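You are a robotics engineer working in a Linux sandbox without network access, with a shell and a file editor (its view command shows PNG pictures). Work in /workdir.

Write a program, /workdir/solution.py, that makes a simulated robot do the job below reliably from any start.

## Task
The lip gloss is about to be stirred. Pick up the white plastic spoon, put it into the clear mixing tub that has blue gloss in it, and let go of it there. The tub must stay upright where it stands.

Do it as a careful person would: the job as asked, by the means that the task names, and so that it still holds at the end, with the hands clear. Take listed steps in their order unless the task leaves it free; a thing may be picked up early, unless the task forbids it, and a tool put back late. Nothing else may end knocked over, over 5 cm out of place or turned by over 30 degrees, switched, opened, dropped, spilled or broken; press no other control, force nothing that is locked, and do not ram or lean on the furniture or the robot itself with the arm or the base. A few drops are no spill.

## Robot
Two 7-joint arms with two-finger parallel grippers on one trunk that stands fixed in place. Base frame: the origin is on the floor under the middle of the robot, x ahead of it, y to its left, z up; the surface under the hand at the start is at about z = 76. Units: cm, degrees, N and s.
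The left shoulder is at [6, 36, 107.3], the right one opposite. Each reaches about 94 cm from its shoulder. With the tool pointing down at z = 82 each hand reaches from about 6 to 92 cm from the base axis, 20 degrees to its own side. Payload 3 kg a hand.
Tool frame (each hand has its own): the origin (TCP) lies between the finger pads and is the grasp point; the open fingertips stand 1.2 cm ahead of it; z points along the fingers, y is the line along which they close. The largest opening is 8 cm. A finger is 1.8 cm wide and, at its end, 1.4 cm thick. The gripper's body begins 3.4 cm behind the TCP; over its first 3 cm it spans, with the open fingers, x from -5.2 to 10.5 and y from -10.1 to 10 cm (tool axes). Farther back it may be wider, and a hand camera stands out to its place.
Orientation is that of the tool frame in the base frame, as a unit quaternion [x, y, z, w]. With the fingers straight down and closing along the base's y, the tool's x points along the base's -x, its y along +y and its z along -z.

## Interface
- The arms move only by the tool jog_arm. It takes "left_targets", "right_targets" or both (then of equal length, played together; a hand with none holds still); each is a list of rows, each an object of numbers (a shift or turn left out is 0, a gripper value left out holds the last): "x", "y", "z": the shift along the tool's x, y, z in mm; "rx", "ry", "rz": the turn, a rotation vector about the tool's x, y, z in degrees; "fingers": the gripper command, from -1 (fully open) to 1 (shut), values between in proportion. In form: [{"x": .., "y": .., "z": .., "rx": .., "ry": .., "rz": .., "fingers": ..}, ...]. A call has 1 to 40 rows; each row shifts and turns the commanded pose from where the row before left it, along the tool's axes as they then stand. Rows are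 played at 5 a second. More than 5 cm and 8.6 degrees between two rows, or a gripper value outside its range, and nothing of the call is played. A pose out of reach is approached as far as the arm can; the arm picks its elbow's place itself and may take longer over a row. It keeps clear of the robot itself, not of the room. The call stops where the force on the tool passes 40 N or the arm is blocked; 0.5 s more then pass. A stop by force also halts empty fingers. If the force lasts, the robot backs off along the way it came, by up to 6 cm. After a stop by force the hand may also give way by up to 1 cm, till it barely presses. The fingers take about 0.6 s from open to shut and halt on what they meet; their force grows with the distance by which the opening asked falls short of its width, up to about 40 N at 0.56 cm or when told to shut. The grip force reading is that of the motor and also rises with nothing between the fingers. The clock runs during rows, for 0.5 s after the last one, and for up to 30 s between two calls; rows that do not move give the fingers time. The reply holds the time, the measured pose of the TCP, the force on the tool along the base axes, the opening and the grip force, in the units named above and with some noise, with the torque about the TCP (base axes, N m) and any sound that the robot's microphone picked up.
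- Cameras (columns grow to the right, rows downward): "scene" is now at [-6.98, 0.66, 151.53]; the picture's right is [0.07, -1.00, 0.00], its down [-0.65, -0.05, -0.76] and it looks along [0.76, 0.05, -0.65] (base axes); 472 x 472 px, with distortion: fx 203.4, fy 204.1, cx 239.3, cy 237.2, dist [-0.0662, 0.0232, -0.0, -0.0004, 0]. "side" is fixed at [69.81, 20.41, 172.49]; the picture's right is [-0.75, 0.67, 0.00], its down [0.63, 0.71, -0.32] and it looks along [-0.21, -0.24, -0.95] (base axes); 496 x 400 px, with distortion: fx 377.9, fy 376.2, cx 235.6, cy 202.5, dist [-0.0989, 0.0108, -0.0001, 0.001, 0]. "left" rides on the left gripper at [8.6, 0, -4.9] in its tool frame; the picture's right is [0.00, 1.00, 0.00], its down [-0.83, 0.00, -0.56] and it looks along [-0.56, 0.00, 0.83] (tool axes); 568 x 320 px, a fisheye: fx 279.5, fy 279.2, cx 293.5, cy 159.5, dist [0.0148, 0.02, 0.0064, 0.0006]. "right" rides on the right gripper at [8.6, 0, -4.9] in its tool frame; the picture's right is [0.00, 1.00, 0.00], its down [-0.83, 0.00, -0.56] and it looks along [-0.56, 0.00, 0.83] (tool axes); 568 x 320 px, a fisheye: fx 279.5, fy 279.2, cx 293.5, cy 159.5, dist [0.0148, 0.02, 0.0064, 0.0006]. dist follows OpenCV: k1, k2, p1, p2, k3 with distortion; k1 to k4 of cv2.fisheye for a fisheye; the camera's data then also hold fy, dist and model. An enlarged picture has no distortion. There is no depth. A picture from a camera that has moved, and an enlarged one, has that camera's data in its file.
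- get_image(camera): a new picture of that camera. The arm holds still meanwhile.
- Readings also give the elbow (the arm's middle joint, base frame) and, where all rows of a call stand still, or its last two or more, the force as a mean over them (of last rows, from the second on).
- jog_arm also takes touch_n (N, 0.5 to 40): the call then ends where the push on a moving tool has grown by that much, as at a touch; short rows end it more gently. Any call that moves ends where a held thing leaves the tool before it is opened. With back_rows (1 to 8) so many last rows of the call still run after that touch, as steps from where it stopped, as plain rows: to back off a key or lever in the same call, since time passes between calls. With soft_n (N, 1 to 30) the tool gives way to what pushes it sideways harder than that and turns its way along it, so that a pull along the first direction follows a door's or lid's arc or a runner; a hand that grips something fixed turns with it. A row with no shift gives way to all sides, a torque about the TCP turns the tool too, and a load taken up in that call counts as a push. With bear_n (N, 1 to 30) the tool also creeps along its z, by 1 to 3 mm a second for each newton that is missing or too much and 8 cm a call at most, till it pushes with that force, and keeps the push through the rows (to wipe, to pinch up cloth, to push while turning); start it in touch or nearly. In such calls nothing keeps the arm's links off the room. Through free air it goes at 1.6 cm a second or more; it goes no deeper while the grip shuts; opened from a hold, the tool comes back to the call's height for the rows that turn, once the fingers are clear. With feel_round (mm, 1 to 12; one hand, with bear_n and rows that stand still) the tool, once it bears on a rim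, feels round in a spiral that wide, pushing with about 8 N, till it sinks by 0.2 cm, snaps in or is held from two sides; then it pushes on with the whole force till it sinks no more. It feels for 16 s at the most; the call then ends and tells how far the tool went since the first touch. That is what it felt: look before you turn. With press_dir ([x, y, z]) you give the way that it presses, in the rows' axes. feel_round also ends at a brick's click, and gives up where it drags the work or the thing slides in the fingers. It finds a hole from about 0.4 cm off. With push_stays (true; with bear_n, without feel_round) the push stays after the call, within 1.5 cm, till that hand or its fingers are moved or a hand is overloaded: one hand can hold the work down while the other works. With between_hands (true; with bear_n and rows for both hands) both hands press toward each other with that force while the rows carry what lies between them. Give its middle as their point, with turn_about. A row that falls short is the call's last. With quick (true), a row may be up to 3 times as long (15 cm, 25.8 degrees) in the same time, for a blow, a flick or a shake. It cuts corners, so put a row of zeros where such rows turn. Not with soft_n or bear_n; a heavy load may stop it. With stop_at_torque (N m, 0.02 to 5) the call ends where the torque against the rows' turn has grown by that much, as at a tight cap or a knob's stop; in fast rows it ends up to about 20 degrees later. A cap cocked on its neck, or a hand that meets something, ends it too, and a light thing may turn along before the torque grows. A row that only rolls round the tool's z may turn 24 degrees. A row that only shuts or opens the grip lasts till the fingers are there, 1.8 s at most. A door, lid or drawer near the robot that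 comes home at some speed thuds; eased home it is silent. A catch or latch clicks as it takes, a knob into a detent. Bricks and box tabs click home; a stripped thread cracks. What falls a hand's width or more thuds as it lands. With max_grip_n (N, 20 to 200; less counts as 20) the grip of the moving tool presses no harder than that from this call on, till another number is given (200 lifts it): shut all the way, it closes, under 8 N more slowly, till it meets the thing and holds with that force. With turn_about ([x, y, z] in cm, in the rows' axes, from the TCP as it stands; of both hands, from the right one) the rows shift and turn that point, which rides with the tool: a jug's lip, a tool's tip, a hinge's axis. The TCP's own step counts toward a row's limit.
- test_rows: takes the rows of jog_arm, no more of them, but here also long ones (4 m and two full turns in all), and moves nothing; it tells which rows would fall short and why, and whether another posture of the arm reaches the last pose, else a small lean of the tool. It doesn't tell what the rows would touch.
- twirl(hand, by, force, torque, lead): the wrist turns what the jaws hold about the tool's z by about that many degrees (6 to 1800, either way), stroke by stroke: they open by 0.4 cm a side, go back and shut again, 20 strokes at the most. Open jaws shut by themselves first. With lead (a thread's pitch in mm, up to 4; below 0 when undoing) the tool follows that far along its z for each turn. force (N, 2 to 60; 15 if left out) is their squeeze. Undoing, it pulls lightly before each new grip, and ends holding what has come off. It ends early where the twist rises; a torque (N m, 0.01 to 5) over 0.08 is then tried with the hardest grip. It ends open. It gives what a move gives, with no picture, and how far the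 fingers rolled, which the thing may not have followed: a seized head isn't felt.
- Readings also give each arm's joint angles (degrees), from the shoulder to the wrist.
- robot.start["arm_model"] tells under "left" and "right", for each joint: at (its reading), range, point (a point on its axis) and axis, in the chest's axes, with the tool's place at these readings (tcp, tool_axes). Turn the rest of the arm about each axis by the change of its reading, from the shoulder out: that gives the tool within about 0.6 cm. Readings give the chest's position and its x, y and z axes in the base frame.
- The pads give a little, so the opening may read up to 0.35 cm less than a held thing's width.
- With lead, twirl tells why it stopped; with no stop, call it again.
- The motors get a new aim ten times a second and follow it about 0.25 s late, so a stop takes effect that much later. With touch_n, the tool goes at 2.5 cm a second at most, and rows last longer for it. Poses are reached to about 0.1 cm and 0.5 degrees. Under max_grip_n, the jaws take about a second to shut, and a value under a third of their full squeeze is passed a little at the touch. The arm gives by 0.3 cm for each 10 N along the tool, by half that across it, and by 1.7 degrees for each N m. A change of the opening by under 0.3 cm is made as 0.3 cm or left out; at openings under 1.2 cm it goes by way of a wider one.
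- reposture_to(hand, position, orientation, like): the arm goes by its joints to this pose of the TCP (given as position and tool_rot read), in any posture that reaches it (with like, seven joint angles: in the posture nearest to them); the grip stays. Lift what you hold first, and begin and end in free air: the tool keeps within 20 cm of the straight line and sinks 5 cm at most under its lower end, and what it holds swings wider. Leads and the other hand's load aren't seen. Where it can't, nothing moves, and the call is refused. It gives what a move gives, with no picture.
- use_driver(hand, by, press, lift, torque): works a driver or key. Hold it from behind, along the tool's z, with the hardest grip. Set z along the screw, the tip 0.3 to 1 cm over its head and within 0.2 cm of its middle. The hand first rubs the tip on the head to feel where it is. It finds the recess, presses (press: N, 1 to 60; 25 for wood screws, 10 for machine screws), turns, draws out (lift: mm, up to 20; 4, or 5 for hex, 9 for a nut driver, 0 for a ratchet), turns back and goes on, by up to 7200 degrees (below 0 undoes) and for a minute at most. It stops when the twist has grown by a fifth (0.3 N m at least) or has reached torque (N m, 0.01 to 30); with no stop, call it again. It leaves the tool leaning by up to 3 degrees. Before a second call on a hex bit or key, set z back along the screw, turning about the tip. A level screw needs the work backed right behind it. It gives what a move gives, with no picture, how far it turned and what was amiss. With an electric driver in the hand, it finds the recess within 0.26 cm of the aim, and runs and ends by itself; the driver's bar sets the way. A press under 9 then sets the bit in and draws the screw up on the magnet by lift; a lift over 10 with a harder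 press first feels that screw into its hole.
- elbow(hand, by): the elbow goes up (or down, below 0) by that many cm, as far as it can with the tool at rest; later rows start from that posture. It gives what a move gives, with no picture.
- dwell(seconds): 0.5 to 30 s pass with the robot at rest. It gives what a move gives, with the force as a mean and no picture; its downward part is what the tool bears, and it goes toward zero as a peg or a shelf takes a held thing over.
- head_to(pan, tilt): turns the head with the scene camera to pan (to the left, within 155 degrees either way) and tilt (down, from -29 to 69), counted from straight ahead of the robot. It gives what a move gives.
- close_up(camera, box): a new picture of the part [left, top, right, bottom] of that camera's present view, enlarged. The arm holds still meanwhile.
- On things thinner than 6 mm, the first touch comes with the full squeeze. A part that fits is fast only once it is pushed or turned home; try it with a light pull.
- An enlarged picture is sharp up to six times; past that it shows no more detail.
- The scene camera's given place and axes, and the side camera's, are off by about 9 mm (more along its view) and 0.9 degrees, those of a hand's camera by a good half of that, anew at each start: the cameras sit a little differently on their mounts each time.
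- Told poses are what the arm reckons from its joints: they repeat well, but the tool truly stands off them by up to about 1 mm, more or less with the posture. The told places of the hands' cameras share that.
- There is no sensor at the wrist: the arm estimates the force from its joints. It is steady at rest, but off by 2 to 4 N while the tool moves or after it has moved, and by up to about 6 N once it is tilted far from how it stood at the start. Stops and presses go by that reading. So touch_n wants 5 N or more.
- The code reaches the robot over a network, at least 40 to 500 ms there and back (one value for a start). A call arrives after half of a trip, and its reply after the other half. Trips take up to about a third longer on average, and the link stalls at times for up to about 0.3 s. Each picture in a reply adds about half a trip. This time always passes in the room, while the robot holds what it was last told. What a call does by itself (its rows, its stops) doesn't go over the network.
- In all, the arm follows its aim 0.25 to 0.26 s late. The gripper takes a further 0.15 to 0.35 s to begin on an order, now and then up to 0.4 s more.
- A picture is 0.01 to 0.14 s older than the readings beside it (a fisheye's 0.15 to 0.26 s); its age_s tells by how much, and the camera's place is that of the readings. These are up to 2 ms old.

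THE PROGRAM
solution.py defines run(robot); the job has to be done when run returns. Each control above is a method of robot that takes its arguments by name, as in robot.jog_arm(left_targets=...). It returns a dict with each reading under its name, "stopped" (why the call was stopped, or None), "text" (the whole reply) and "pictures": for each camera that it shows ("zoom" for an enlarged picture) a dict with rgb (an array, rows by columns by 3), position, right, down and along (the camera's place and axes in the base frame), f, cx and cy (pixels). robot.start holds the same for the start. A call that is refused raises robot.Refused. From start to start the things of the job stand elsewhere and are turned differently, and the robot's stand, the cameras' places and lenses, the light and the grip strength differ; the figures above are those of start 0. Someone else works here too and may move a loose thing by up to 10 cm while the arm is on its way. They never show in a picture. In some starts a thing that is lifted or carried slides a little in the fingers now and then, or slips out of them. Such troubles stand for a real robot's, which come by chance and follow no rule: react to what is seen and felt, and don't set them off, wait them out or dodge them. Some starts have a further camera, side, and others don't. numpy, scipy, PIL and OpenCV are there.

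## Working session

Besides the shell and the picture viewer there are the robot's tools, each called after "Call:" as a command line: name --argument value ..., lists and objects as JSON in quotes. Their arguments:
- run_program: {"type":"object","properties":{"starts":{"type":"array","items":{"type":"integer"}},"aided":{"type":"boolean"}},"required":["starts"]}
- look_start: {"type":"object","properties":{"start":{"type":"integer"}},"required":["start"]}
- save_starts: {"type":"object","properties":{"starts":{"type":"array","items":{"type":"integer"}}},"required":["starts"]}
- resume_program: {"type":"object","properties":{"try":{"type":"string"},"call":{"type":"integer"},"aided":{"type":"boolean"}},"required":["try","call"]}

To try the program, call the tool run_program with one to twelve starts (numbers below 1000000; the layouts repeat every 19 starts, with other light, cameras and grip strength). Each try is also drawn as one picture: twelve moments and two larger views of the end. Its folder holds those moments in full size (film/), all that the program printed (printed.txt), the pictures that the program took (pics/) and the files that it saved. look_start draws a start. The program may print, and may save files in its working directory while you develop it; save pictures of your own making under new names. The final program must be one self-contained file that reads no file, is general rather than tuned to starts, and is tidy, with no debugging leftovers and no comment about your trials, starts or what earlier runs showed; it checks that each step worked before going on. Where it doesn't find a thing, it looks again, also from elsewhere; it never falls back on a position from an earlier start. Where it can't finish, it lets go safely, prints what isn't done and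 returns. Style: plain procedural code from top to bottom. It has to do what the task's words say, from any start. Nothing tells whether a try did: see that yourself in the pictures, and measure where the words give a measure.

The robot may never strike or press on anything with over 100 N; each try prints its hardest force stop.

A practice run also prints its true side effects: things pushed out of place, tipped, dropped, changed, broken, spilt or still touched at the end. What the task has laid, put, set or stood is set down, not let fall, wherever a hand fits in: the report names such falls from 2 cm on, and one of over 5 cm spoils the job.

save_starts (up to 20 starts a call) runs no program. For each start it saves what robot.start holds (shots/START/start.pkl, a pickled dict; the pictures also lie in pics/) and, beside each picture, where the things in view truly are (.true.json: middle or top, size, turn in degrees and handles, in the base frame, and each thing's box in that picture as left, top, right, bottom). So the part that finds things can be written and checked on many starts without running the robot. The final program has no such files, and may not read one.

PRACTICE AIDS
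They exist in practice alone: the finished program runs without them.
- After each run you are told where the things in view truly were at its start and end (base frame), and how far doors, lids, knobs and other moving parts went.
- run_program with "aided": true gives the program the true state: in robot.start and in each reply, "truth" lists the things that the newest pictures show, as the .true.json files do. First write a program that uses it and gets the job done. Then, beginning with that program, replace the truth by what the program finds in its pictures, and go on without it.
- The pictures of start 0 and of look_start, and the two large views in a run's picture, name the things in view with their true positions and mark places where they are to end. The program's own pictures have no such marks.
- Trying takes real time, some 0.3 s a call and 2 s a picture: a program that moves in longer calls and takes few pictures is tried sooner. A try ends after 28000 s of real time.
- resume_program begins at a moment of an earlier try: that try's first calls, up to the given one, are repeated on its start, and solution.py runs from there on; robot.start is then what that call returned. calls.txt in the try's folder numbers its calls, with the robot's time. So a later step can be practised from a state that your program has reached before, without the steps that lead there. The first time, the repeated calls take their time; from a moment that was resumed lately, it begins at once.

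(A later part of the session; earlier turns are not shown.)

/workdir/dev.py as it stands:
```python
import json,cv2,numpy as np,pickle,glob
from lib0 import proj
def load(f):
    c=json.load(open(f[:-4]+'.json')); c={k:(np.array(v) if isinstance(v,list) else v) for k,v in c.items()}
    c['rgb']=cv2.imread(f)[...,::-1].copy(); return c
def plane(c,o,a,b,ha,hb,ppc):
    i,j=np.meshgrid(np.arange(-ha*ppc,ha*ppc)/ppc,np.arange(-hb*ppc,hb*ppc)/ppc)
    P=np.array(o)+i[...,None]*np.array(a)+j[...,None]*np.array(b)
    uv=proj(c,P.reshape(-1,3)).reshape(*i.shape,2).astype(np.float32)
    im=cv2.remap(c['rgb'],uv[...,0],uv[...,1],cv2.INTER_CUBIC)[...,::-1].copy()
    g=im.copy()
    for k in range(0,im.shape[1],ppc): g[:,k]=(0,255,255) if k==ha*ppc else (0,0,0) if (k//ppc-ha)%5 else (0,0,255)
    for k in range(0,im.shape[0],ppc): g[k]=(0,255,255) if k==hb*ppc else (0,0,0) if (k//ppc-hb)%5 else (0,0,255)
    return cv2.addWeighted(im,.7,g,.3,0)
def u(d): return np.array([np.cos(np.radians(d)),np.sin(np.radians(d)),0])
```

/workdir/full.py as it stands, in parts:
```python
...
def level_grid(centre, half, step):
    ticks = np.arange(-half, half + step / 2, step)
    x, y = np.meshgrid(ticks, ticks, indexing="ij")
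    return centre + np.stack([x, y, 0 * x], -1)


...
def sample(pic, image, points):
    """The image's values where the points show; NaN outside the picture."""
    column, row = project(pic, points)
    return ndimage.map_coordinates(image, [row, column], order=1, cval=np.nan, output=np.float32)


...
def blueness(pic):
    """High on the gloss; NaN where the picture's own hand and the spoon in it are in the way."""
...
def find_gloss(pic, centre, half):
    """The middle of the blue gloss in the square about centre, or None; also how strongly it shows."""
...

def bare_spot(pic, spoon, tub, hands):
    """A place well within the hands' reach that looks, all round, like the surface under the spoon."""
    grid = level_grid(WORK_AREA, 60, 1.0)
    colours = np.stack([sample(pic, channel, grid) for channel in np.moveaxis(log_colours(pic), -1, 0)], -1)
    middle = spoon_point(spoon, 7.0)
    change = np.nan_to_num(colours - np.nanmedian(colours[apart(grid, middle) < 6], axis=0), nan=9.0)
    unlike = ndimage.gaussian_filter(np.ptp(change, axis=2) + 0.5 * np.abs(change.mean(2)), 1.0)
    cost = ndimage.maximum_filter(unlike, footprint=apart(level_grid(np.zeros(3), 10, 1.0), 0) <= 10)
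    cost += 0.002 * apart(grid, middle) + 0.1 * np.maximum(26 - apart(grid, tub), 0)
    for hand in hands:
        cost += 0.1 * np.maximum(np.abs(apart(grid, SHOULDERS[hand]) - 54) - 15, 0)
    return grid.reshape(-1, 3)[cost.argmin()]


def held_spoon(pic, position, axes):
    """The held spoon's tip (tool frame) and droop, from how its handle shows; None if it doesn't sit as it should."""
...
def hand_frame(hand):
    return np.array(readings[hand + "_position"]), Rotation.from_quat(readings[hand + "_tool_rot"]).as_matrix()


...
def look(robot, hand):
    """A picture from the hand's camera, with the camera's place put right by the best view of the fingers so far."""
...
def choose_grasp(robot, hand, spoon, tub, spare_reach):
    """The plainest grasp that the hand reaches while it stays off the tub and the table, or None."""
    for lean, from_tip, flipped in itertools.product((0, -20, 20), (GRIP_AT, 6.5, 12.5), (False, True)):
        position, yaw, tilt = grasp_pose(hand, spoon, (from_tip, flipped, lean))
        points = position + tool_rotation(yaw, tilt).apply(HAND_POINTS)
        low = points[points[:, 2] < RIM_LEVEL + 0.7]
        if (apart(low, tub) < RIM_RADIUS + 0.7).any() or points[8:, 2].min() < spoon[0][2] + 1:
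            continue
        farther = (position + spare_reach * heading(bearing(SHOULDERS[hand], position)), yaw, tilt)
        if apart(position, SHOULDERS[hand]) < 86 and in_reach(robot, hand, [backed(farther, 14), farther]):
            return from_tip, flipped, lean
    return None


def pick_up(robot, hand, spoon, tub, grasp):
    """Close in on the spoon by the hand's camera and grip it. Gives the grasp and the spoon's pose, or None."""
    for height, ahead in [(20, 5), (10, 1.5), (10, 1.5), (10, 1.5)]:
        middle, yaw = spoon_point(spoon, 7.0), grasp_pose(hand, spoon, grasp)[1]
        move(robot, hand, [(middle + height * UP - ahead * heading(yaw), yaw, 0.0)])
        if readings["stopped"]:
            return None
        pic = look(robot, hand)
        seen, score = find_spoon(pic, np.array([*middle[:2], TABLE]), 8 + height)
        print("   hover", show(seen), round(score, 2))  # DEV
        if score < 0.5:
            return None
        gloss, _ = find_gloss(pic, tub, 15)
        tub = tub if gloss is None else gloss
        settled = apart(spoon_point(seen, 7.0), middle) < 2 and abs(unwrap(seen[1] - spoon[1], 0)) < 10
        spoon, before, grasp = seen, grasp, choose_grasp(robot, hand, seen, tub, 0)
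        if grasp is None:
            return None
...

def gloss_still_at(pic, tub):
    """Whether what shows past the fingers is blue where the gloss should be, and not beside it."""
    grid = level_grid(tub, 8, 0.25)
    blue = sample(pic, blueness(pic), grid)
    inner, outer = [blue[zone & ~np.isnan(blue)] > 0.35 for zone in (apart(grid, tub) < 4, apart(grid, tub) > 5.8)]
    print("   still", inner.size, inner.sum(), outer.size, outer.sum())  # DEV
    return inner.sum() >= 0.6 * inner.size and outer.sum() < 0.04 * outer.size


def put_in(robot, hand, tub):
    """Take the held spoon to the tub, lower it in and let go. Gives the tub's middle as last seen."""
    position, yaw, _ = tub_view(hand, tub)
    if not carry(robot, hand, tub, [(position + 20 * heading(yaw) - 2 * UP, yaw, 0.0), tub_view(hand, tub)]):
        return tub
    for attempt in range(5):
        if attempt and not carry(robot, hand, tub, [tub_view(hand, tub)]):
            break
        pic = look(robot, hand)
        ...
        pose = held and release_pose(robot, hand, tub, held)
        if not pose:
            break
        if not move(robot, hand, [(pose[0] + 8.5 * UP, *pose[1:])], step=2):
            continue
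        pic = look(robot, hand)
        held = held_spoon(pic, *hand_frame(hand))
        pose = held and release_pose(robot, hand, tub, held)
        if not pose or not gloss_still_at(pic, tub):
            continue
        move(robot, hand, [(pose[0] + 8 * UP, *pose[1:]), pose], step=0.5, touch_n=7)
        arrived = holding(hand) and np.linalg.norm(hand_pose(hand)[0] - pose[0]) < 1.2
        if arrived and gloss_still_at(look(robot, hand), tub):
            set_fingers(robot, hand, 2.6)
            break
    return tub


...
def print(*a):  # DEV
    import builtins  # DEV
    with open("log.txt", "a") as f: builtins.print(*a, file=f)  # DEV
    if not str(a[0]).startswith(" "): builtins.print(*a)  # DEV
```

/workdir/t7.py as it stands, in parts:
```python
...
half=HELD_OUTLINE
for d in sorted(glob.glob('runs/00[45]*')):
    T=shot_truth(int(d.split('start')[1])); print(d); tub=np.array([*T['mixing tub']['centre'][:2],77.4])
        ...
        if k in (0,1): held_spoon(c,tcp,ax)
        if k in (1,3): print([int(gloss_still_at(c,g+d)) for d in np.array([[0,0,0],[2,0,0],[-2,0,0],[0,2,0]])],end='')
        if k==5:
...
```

```bash
cd /workdir && python3 - <<'E'
s=open('full.py').read()
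a=s.index('def gloss_still_at'); b=s.index('def put_in')
s=s[:a]+s[b:]
s=s.replace('''def bare_spot(''','''def gloss_stayed(before, now, tub):
    """Whether the gloss that shows past the fingers is where an earlier picture had it."""
    grid = level_grid(tub, 8, 0.25)
    blues = np.array([sample(pic, blueness(pic), grid) for pic in (before, now)])
    first, second = blues[:, ~np.isnan(blues).any(0)] > 0.35
    print("   stayed", (first != second).sum(), (first & second).sum())  # DEV
    return (first != second).sum() < (first & second).sum() + 20


def bare_spot(''')
s=s.replace('''        pic = look(robot, hand)
        gloss, _ = find_gloss(pic, tub, 22)
        print("   gloss", gloss, _)  # DEV''','''        view = look(robot, hand)
        gloss, _ = find_gloss(view, tub, 22)
        print("   gloss", gloss, _)  # DEV''')
s=s.replace('''            continue
        held = held_spoon(pic, *hand_frame(hand))''','''            continue
        held = held_spoon(view, *hand_frame(hand))''')
s=s.replace("not gloss_still_at(pic, tub)","not gloss_stayed(view, pic, tub)").replace("gloss_still_at(look(robot, hand), tub)","gloss_stayed(view, look(robot, hand), tub)")
open('full.py','w').write(s)
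t=open('t7.py').read()
t=t.replace("if k in (1,3): print([int(gloss_still_at(c,g+d)) for d in np.array([[0,0,0],[2,0,0],[-2,0,0],[0,2,0]])],end='')","if k==0: view=c\n        if k in (1,3): print([int(gloss_stayed(view,dict(c,position=c['position']+d,hidden=c['hidden']+d),g)) for d in np.array([[0,0,0],[2,0,0],[-2,0,0],[0,3,0]])],end='')")
t=t.replace("glob.glob('runs/00[45]*')","glob.glob('runs/005_start[2378]')")
open('t7.py','w').write(t)
E
python3 t7.py | grep stayed; cp full.py solution.py
```

```text
   gloss [ 0.24 -0.28  0.  ] 0.16   held [ 0.56 -0.01  6.45] 0.68    held [0.42 0.03 4.11] 0.75    stayed 11 117    stayed 105 13    stayed 144 130    stayed 197 10 [1, 0, 1, 0]
   stayed 17 42    stayed 64 0    stayed 131 51    stayed 133 2 [1, 0, 0, 0]
   gloss [ 0.09 -0.13  0.  ] 0.14   held [-0.01 -0.01  9.12] 1.0    held [-0.26 -0.01  5.62] 0.71    stayed 11 57    stayed 53 0    stayed 130 75    stayed 233 0 [1, 0, 0, 0]
   stayed 8 7    stayed 14 0    stayed 129 17    stayed 150 0 [1, 1, 0, 0]
   gloss [ 0.19 -0.14  0.  ] 0.16   held [-0.16 -0.01  1.35] 1.0    held [-0.3   0.02 -0.12] 0.81    stayed 10 140    stayed 117 25    stayed 139 150    stayed 271 7 [1, 0, 1, 0]
   stayed 10 32    stayed 47 0    stayed 125 43    stayed 179 1 [1, 0, 0, 0]
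   gloss [ 0.1  -0.06  0.  ] 0.13   held [-0.11 -0.03  2.78] 0.65    held [ 0.41 -0.06  8.46] 0.57    stayed 5 82    stayed 85 2    stayed 160 76    stayed 127 16 [1, 0, 0, 0]
   stayed 11 27    stayed 40 0    stayed 132 31    stayed 97 4 [1, 0, 0, 0]
```

Call:
run_program --starts '[1,4,14]' --aided true

```text
start 1: the program ran to its end; ended at 65 s after 38 calls; force stops 0; side effects: none; picture: runs/006_start1/film.png
truly, at the start (base frame, cm): plastic spoon middle [50.1, -20.1, 76.2], turned -41.0 degrees; mixing tub middle [71.0, 25.0, 79.9], turned -76.0 degrees; pigment pouch middle [65.8, -28.8, 76.3], turned -93.0 degrees; blue pouch zip middle [71.7, 14.1, 76.8], turned to -0.0 degrees (shut 0.0, open 70.0); pigment pouch middle [68.9, 11.0, 76.8], turned -42.0 degrees; pigment pouch middle [66.1, -18.1, 76.3], turned -86.0 degrees; filler lever middle [88.9, -30.1, 97.9], turned to -0.0 degrees (shut 0.0, open 50.0); work towel middle [77.8, 20.0, 76.3], its own corners [[58.8, 50.1, 76.3], [58.8, -9.9, 76.3], [96.9, -10.0, 76.3], [96.8, 50.0, 76.3]], 100% lying open; purple pouch zip middle [70.0, -29.0, 76.3], turned to -0.0 degrees (shut 0.0, open 70.0); red pouch zip middle [70.2, -17.8, 76.3], turned to -0.0 degrees (shut 0.0, open 70.0)
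truly, at the end (base frame, cm): plastic spoon middle [73.8, 24.7, 80.5], turned 170.0 degrees; mixing tub middle [71.0, 25.0, 79.9], turned -76.0 degrees; alcohol spray trigger middle [61.9, -63.5, 94.0], turned to -0.0 degrees (shut 0.0, open 20.0); mini spatula middle [63.0, -45.7, 76.3], turned -95.0 degrees; alcohol spray middle [65.0, -63.5, 87.2], turned 0.0 degrees
truly, parts that move: blue pouch zip turns from 0 (shut) to 70 (open) degrees: -0 at the start, -0 to -0 on the way, -0 at the end; filler lever turns from 0 (shut) to 50 (open) degrees: -0 at the start, -0 to -0 on the way, -0 at the end; purple pouch zip turns from 0 (shut) to 70 (open) degrees: -0 at the start, -0 to -0 on the way, -0 at the end; red pouch zip turns from 0 (shut) to 70 (open) degrees: -0 at the start, -0 to -0 on the way, -0 at the end; alcohol spray trigger turns from 0 (shut) to 20 (open) degrees: -0 at the start, -0 to -0 on the way, -0 at the end; mixer switch slides from 0 (shut) to 7 (open) mm: 0 at the start, 0 to 0 on the way, 0 at the end; kitchen scale tare button slides from 0 (shut) to 2 (open) mm: -0 at the start, -0 to -0 on the way, -0 at the end
Done: the spoon stands in the gloss.

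start 4: the program ran to its end; ended at 61 s after 36 calls; force stops 0; side effects: none; picture: runs/006_start4/film.png
truly, at the start (base frame, cm): plastic spoon middle [36.1, 6.0, 76.2], turned -126.0 degrees; mixing tub middle [71.0, 20.0, 79.9], turned -76.0 degrees; pigment pouch middle [66.1, -23.1, 76.3], turned -86.0 degrees; red pouch zip middle [70.2, -22.8, 76.3], turned to -0.0 degrees (shut 0.0, open 70.0); pigment pouch middle [68.9, 6.0, 76.8], turned -42.0 degrees; blue pouch zip middle [71.7, 9.1, 76.8], turned to -0.0 degrees (shut 0.0, open 70.0); pigment pouch middle [65.8, -33.8, 76.3], turned -93.0 degrees; filler lever middle [88.9, -35.1, 97.9], turned to -0.0 degrees (shut 0.0, open 50.0); purple pouch zip middle [70.0, -34.0, 76.3], turned to -0.0 degrees (shut 0.0, open 70.0); foil pouch middle [84.5, 4.3, 77.6], turned -12.0 degrees; kitchen scale tare button middle [62.4, 55.5, 77.9], slid to -0.0 (shut 0.0, open 0.2); work towel middle [77.8, 15.0, 76.3], its own corners [[58.8, 45.1, 76.3], [58.8, -14.9, 76.3], [96.9, -15.0, 76.3], [96.8, 45.0, 76.3]], 100% lying open; tube filler middle [95.0, -28.0, 89.8], turned -90.0 degrees
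truly, at the end (base frame, cm): plastic spoon middle [73.7, 19.2, 80.5], turned 167.0 degrees; mixing tub middle [70.9, 20.1, 79.9], turned -76.0 degrees; alcohol spray trigger middle [61.9, -68.5, 94.0], turned to -0.0 degrees (shut 0.0, open 20.0); kitchen scale tare button middle [62.4, 55.5, 77.9], slid to -0.0 (shut 0.0, open 0.2); mini spatula middle [63.0, -50.7, 76.3], turned -95.0 degrees
truly, parts that move: red pouch zip turns from 0 (shut) to 70 (open) degrees: -0 at the start, -0 to -0 on the way, -0 at the end; blue pouch zip turns from 0 (shut) to 70 (open) degrees: -0 at the start, -0 to -0 on the way, -0 at the end; filler lever turns from 0 (shut) to 50 (open) degrees: -0 at the start, -0 to -0 on the way, -0 at the end; purple pouch zip turns from 0 (shut) to 70 (open) degrees: -0 at the start, -0 to -0 on the way, -0 at the end; kitchen scale tare button slides from 0 (shut) to 2 (open) mm: -0 at the start, -0 to -0 on the way, -0 at the end; alcohol spray trigger turns from 0 (shut) to 20 (open) degrees: -0 at the start, -0 to -0 on the way, -0 at the end
Done: the spoon stands in the gloss.

start 14: the program ran to its end; ended at 127 s after 80 calls; force stops 0; side effects: none; picture: runs/006_start14/film.png
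truly, at the start (base frame, cm): plastic spoon middle [63.3, -35.6, 76.2], turned 82.0 degrees; mixing tub middle [86.0, 10.0, 79.9], turned -76.0 degrees; kitchen scale tare button middle [77.4, 45.5, 77.9], slid to -0.0 (shut 0.0, open 0.2); pigment pouch middle [83.9, -3.9, 76.8], turned -42.0 degrees; blue pouch zip middle [86.7, -0.8, 76.8], turned to -0.0 degrees (shut 0.0, open 70.0)
truly, at the end (base frame, cm): plastic spoon middle [88.3, 9.1, 80.4], turned 161.0 degrees; mixing tub middle [86.0, 10.0, 79.9], turned -76.0 degrees
truly, parts that move: kitchen scale tare button slides from 0 (shut) to 2 (open) mm: -0 at the start, -0 to -0 on the way, -0 at the end; blue pouch zip turns from 0 (shut) to 70 (open) degrees: -0 at the start, -0 to -0 on the way, -0 at the end; purple pouch zip turns from 0 (shut) to 70 (open) degrees: -0 at the start, -0 to -0 on the way, -0 at the end; red pouch zip turns from 0 (shut) to 70 (open) degrees: -0 at the start, -0 to -0 on the way, -0 at the end; alcohol spray trigger turns from 0 (shut) to 20 (open) degrees: -0 at the start, -0 to -0 on the way, -0 at the end; filler lever turns from 0 (shut) to 50 (open) degrees: -0 at the start, -0 to -0 on the way, -0 at the end; mixer switch slides from 0 (shut) to 7 (open) mm: 0 at the start, 0 to 0 on the way, 0 at the end
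Done: the spoon stands in the gloss.
```

```bash
cd /workdir && ls runs/006_start1; cat runs/006_start1/log.txt; echo; cut -c1-170 runs/006_start14/log.txt
```

```text
calls.txt
film
film.png
log.txt
pics
printed.txt
solution.py
2.2 l [ 37.9  42.  111.9] y0 t-0 o8.0 q[-2, -43, -7, 150, -5, 73, -6] e0.1/0 |[50.1, -20.1, 76.2] -41 4 |[71.0, 25.0, 79.9] -76 0
4.0 l [ 38.   42.  111.9] y0 t0 o3.16 q[-2, -43, -7, 150, -5, 73, -6] |[50.1, -20.1, 76.2] -41 4 |[71.0, 25.0, 79.9] -76 0
6.1 r [ 38. -42. 112.] y-0 t0 o8.0 q[-1, -43, -8, 150, -6, 73, -5] e0.0/0 |[50.1, -20.1, 76.2] -41 4 |[71.0, 25.0, 79.9] -76 0
8.0 r [ 38. -42. 112.] y-0 t0 o3.16 q[-1, -43, -8, 150, -6, 73, -5] |[50.1, -20.1, 76.2] -41 4 |[71.0, 25.0, 79.9] -76 0
   survey mid [ 49.36 -20.01  76.2 ] yaw 318.8 pitch 0 0.94 tub [71.20520465 24.88854641 77.4       ]
18.1 l [ 45.6 -16.8  96.2] y-41 t0 o3.16 q[31, 28, 25, 99, -14, 56, 20] e0.1/0 |[50.1, -20.1, 76.2] -41 4 |[71.0, 25.0, 79.9] -76 0
   shift [ 0.54  0.34 -0.19] 0.69
   hover mid [ 49.9  -20.16  76.43] yaw 318.8 pitch 0 0.86
21.3 l [ 48.9 -19.2  86.4] y-41 t0 o3.16 q[35, 43, 21, 90, -18, 51, 21] e0.0/0 |[50.1, -20.1, 76.2] -41 4 |[71.0, 25.0, 79.9] -76 0
   shift [ 0.55  0.36 -0.16] 0.8
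   hover mid [ 50.  -20.1  76.2] yaw 318.8 pitch 0 0.91
24.5 l [ 48.5 -18.9  78.8] y-41 t0 o3.16 q[36, 50, 19, 90, -20, 44, 23] e0.1/0 |[50.1, -20.1, 76.2] -41 4 |[71.0, 25.0, 79.9] -76 0
28.8 l [ 48.5 -18.9  77.3] y-41 t-0 o3.16 q[37, 51, 18, 90, -21, 42, 23] e0.5/0 STOP row 18 (left hand): the force on the tool changed by as much as was asked |[50.1, -20.1, 76.2] -41 4 |[71.0, 25.0, 79.9] -76 0
29.9 l [ 48.5 -18.9  77.4] y-41 t-0 o3.16 q[37, 51, 18, 90, -21, 42, 23] e0.0/0 |[50.1, -20.1, 76.2] -41 4 |[71.0, 25.0, 79.9] -76 0
31.7 l [ 48.5 -18.9  77.4] y-41 t0 o0.75 q[37, 51, 18, 89, -21, 43, 23] |[50.0, -20.2, 76.3] -41 4 |[71.0, 25.0, 79.9] -76 0
39.2 l [67.5 25.5 93.1] y-190 t30 o0.75 q[-19, 20, 24, 128, -45, 6, -144] e0.2/0 |[66.6, 25.7, 91.2] 171 26 |[71.0, 25.0, 79.9] -76 0
   gloss [71.16513949 24.97126319 77.4       ] 0.1505558594534899
   held [0.35 0.19 0.43] 0.91
41.8 l [74.3 24.6 91.7] y-190 t39 o0.75 q[-1, 30, 4, 113, -59, -4, -128] e0.1/0 |[73.6, 24.7, 89.7] 171 35 |[71.0, 25.0, 79.9] -76 0
   held [0.28 0.12 0.73] 0.75
   stayed 10 131
47.4 l [74.3 24.6 83.2] y-190 t38 o0.75 q[20, 44, -21, 108, -58, -17, -119] e0.1/0 |[73.6, 24.7, 81.2] 171 35 |[71.0, 25.0, 79.9] -76 0
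   stayed 21 81
49.5 l [74.3 24.6 83.2] y-190 t38 o2.64 q[20, 44, -21, 108, -58, -17, -119] |[73.8, 24.7, 80.5] 170 32 |[71.0, 25.0, 79.9] -76 0
51.2 l [74.4 24.6 91. ] y-190 t38 o2.64 q[-2, 31, 4, 112, -61, -3, -126] e0.1/0 |[73.8, 24.7, 80.5] 170 32 |[71.0, 25.0, 79.9] -76 0
52.5 l [67.7 25.6 93. ] y-189 t30 o2.64 q[-23, 21, 27, 127, -47, 7, -144] e0.0/0 |[73.8, 24.7, 80.5] 170 32 |[71.0, 25.0, 79.9] -76 0
   shift [ 0.57  0.24 -0.21] 0.83
   in tub [70.723461   25.05604709 77.4       ] mid [74.09 24.68 80.38] yaw 170.3 pitch 37 0.88
54.5 l [67.7 25.5 95. ] y-190 t30 o2.64 q[-27, 19, 32, 128, -42, 9, -148] e0.0/0 |[73.8, 24.7, 80.5] 170 32 |[71.0, 25.0, 79.9] -76 0
61.5 l [ 38.  42. 112.] y0 t-0 o2.64 q[-33, -45, 18, 150, 13, 74, -23] e0.1/0 |[73.8, 24.7, 80.5] 170 32 |[71.0, 25.0, 79.9] -76 0
63.3 l [ 38.  42. 112.] y0 t0 o2.64 q[-4, -43, -6, 150, -4, 73, -7] |[73.8, 24.7, 80.5] 170 32 |[71.0, 25.0, 79.9] -76 0
65.0 l [ 38.  42. 112.] y0 t0 o3.25 q[-4, -43, -6, 150, -4, 73, -7] |[73.8, 24.7, 80.5] 170 32 |[71.0, 25.0, 79.9] -76 0
Done: the spoon stands in the gloss.

2.6 l [ 38.   42.  111.9] y0 t-0 o8.0 q[0, -43, -9, 150, -6, 73, -4] e0.1/0 |[63.3, -35.6, 76.2] 82 4 |[86.0, 10.0, 79.9] -76 0
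4.7 l [ 38.   42.  111.9] y0 t0 o3.19 q[0, -43, -9, 150, -6, 73, -4] |[63.3, -35.6, 76.2] 82 4 |[86.0, 10.0, 79.9] -76 0
6.5 r [ 38. -42. 112.] y0 t-0 o8.0 q[-1, -43, -8, 150, -6, 73, -5] e0.1/0 |[63.3, -35.6, 76.2] 82 4 |[86.0, 10.0, 79.9] -76 0
8.3 r [ 38. -42. 112.] y0 t-0 o3.15 q[-1, -43, -8, 150, -6, 73, -5] |[63.3, -35.6, 76.2] 82 4 |[86.0, 10.0, 79.9] -76 0
   survey mid [ 62.65 -34.48  76.2 ] yaw 82.4 pitch 0 0.88 tub [86.69630989 11.37701943 77.4       ]
16.6 r [ 62.  -39.4  96. ] y82 t-0 o3.15 q[13, 10, -17, 123, 4, 47, -89] e0.2/0 |[63.3, -35.6, 76.2] 82 4 |[86.0, 10.0, 79.9] -76 0
   shift [ 0.22 -0.25 -0.09] 0.87
   hover mid [ 63.35 -35.64  76.25] yaw 82.2 pitch 0 0.86
19.3 r [ 63.2 -37.1  86.4] y82 t0 o3.15 q[13, 22, -14, 123, 9, 36, -89] e0.1/0 |[63.3, -35.6, 76.2] 82 4 |[86.0, 10.0, 79.9] -76 0
   shift [ 0.21 -0.27 -0.09] 0.85
   hover mid [ 63.3  -35.66  76.17] yaw 82.2 pitch 0 0.89
22.2 r [ 63.  -37.5  78.7] y82 t0 o3.15 q[11, 32, -12, 121, 13, 28, -92] e0.1/0 |[63.3, -35.6, 76.2] 82 4 |[86.0, 10.0, 79.9] -76 0
26.1 r [ 63.  -37.5  77.3] y82 t-0 o3.15 q[10, 34, -10, 121, 14, 26, -93] e0.5/0 STOP row 16 (right hand): the force on the tool changed by as much as was asked |[63.3, -
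27.1 r [ 63.  -37.5  77.4] y82 t-0 o3.15 q[10, 34, -10, 121, 14, 26, -93] e0.0/0 |[63.3, -35.6, 76.2] 82 4 |[86.0, 10.0, 79.9] -76 0
28.7 r [ 63.  -37.5  77.4] y82 t-0 o0.72 q[10, 34, -10, 121, 14, 26, -93] |[63.2, -35.6, 76.3] 82 5 |[86.0, 10.0, 79.9] -76 0
   spot [ 55. -12.  76.]
32.0 r [ 55.2 -12.4  83.8] y1 t-0 o0.0 q[52, 24, -26, 128, 19, 31, 11] e0.5/1 STOP row 13 (right hand): the held thing left the tool |[55.8, -15.6, 76.2] 13 9 |[86.0, 10.
33.6 r [ 55.2 -12.4  83.8] y1 t-0 o3.19 q[52, 24, -25, 128, 19, 31, 11] |[55.8, -15.6, 76.2] 13 9 |[86.0, 10.0, 79.9] -76 0
35.5 r [ 55.1 -12.5  95. ] y1 t-0 o3.19 q[56, 10, -31, 127, 7, 44, 20] e0.1/0 |[55.8, -15.6, 76.2] 13 9 |[86.0, 10.0, 79.9] -76 0
38.3 r [ 38.  -42.  111.9] y0 t-0 o3.19 q[32, -52, -33, 148, -26, 80, 15] e0.1/0 |[55.8, -15.6, 76.2] 13 9 |[86.0, 10.0, 79.9] -76 0
40.1 r [ 38. -42. 112.] y0 t-0 o3.19 q[-4, -43, -6, 150, -4, 73, -7] |[55.8, -15.6, 76.2] 13 9 |[86.0, 10.0, 79.9] -76 0
41.4 r [ 38. -42. 112.] y0 t-0 o3.19 q[-4, -43, -6, 150, -4, 73, -7] |[55.8, -15.6, 76.2] 13 9 |[86.0, 10.0, 79.9] -76 0
   survey mid [ 55.47 -14.47  76.2 ] yaw 12.9 pitch 0 0.91 tub [86.65336885 11.36756962 77.4       ]
50.3 l [ 50.6 -15.6  96.2] y13 t-0 o3.19 q[29, 32, 24, 93, -15, 59, 71] e0.1/0 |[55.8, -15.6, 76.2] 13 9 |[86.0, 10.0, 79.9] -76 0
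   shift [-0.1   0.05 -0.08] 0.8
   hover mid [ 55.74 -15.59  76.39] yaw 13.5 pitch 0 0.89
53.1 l [ 54.4 -15.9  86.5] y14 t-0 o3.19 q[31, 44, 20, 87, -18, 52, 70] e0.1/0 |[55.8, -15.6, 76.2] 13 9 |[86.0, 10.0, 79.9] -76 0
   shift [-0.12  0.02 -0.15] 0.85
   hover mid [ 55.7  -15.61  76.16] yaw 12.9 pitch 0 0.93
56.1 l [ 53.8 -16.   78.8] y13 t0 o3.19 q[33, 51, 18, 86, -20, 46, 71] e0.1/0 |[55.8, -15.6, 76.2] 13 9 |[86.0, 10.0, 79.9] -76 0
60.2 l [ 53.9 -16.   77.3] y13 t0 o3.19 q[33, 53, 17, 85, -20, 44, 71] e0.5/0 STOP row 17 (left hand): the force on the tool changed by as much as was asked |[55.8, -15.6
61.3 l [ 53.9 -16.1  77.4] y13 t0 o3.19 q[33, 53, 17, 85, -20, 44, 71] e0.1/0 |[55.8, -15.6, 76.2] 13 9 |[86.0, 10.0, 79.9] -76 0
62.9 l [ 53.9 -16.1  77.4] y13 t0 o0.7 q[33, 53, 17, 85, -20, 44, 71] |[55.8, -15.6, 76.3] 14 9 |[86.0, 10.0, 79.9] -76 0
65.4 l [56.1 -8.6 82.8] y-33 t-0 o0.0 q[19, 43, 26, 98, -26, 45, 24] e35.8/167 STOP row 9 (left hand): the held thing left the tool |[55.5, -10.6, 76.2] -20 9 |[86.0, 10.
67.2 l [56.1 -8.6 95. ] y-33 t-0 o0.0 q[16, 32, 30, 97, -19, 57, 20] e0.1/0 |[55.5, -10.6, 76.2] -20 9 |[86.0, 10.0, 79.9] -76 0
71.1 l [ 38.2  42.  111.9] y-0 t0 o0.0 q[-15, -42, 4, 150, 2, 73, -13] e0.2/0 |[55.5, -10.6, 76.2] -20 9 |[86.0, 10.0, 79.9] -76 0
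72.7 l [ 38.2  42.  111.9] y-0 t0 o3.19 q[-15, -42, 4, 150, 2, 73, -13] |[55.5, -10.6, 76.2] -20 9 |[86.0, 10.0, 79.9] -76 0
   survey mid [55.24 -9.52 76.2 ] yaw 340.1 pitch 0 0.92 tub [86.6852179  11.36711444 77.4       ]
81.2 l [50.6 -7.8 96.2] y-20 t-0 o3.19 q[11, 24, 36, 108, -17, 53, 36] e0.1/0 |[55.5, -10.6, 76.2] -20 9 |[86.0, 10.0, 79.9] -76 0
   shift [-0.04  0.02 -0.07] 0.83
   hover mid [ 55.52 -10.64  76.52] yaw 339.9 pitch 0 0.88
83.9 l [ 54.3 -10.2  86.5] y-20 t-0 o3.19 q[17, 40, 31, 99, -26, 48, 39] e0.1/0 |[55.5, -10.6, 76.2] -20 9 |[86.0, 10.0, 79.9] -76 0
   shift [-0.13  0.02 -0.16] 0.85
   hover mid [ 55.42 -10.62  76.2 ] yaw 339.7 pitch 0 0.92
86.8 l [ 53.7 -10.   78.8] y-21 t0 o3.19 q[20, 47, 27, 98, -30, 42, 41] e0.0/0 |[55.5, -10.6, 76.2] -20 9 |[86.0, 10.0, 79.9] -76 0
91.4 l [ 53.6 -10.   77.2] y-20 t-0 o3.19 q[20, 49, 26, 98, -30, 40, 42] e0.5/0 STOP row 20 (left hand): the force on the tool changed by as much as was asked |[55.5, -10
92.4 l [ 53.6 -10.   77.4] y-20 t-0 o3.19 q[20, 49, 26, 98, -30, 40, 42] e0.0/0 |[55.5, -10.6, 76.2] -20 9 |[86.0, 10.0, 79.9] -76 0
94.1 l [ 53.6 -10.   77.4] y-20 t-0 o0.72 q[20, 48, 26, 98, -30, 40, 42] |[55.5, -10.6, 76.3] -20 4 |[86.0, 10.0, 79.9] -76 0
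102.2 l [83.4 12.4 92.7] y-197 t29 o0.7 q[-20, 60, 52, 80, -66, 38, -146] e0.3/1 |[82.9, 12.7, 91.0] 163 28 |[86.0, 10.0, 79.9] -76 0
   gloss [85.75077526  9.94022269 77.4       ] 0.15221229032770903
   held [1.04 0.08 9.49] 0.73
104.4 l [88.2  9.1 91.4] y-198 t30 o0.7 q[-9, 71, 51, 58, -63, 43, -157] e0.1/0 |[87.7, 9.3, 89.7] 162 28 |[86.0, 10.0, 79.9] -76 0
   held [ 0.76 -0.01  3.53] 0.76
   stayed 22 196
109.6 l [88.4  9.  83.1] y-198 t35 o0.7 q[-7, 78, 44, 56, -68, 30, -151] e0.1/0 |[88.0, 9.2, 81.3] 162 34 |[86.0, 10.0, 79.9] -76 0
   stayed 25 98
111.5 l [88.4  9.  83.1] y-198 t35 o2.6 q[-7, 78, 44, 56, -68, 30, -151] |[88.3, 9.1, 80.4] 161 30 |[86.0, 10.0, 79.9] -76 0
113.2 l [88.4  9.1 90.9] y-198 t35 o2.6 q[-10, 70, 49, 61, -68, 35, -152] e0.1/0 |[88.3, 9.1, 80.4] 161 30 |[86.0, 10.0, 79.9] -76 0
114.7 l [82.3 11.  93. ] y-198 t30 o2.6 q[-20, 58, 51, 82, -66, 36, -146] e0.1/0 |[88.3, 9.1, 80.4] 161 30 |[86.0, 10.0, 79.9] -76 0
   shift [-0.18 -0.02 -0.17] 0.85
   in tub [85.93134503  9.93005392 77.4       ] mid [88.62  8.92 80.02] yaw 160.8 pitch 37 0.88
116.5 l [82.4 11.  95. ] y-198 t30 o2.6 q[-20, 56, 52, 82, -64, 38, -147] e0.1/0 |[88.3, 9.1, 80.4] 161 30 |[86.0, 10.0, 79.9] -76 0
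123.4 l [ 37.9  41.9 111.9] y-0 t-0 o2.6 q[-48, -50, 30, 149, 23, 78, -33] e0.2/0 |[88.3, 9.1, 80.4] 161 30 |[86.0, 10.0, 79.9] -76 0
125.5 l [ 38.  42. 112.] y0 t0 o2.6 q[-4, -43, -6, 150, -4, 73, -7] |[88.3, 9.1, 80.4] 161 30 |[86.0, 10.0, 79.9] -76 0
126.9 l [ 38.  42. 112.] y0 t0 o3.19 q[-4, -43, -6, 150, -4, 73, -7] |[88.3, 9.1, 80.4] 161 30 |[86.0, 10.0, 79.9] -76 0
Done: the spoon stands in the gloss.
```

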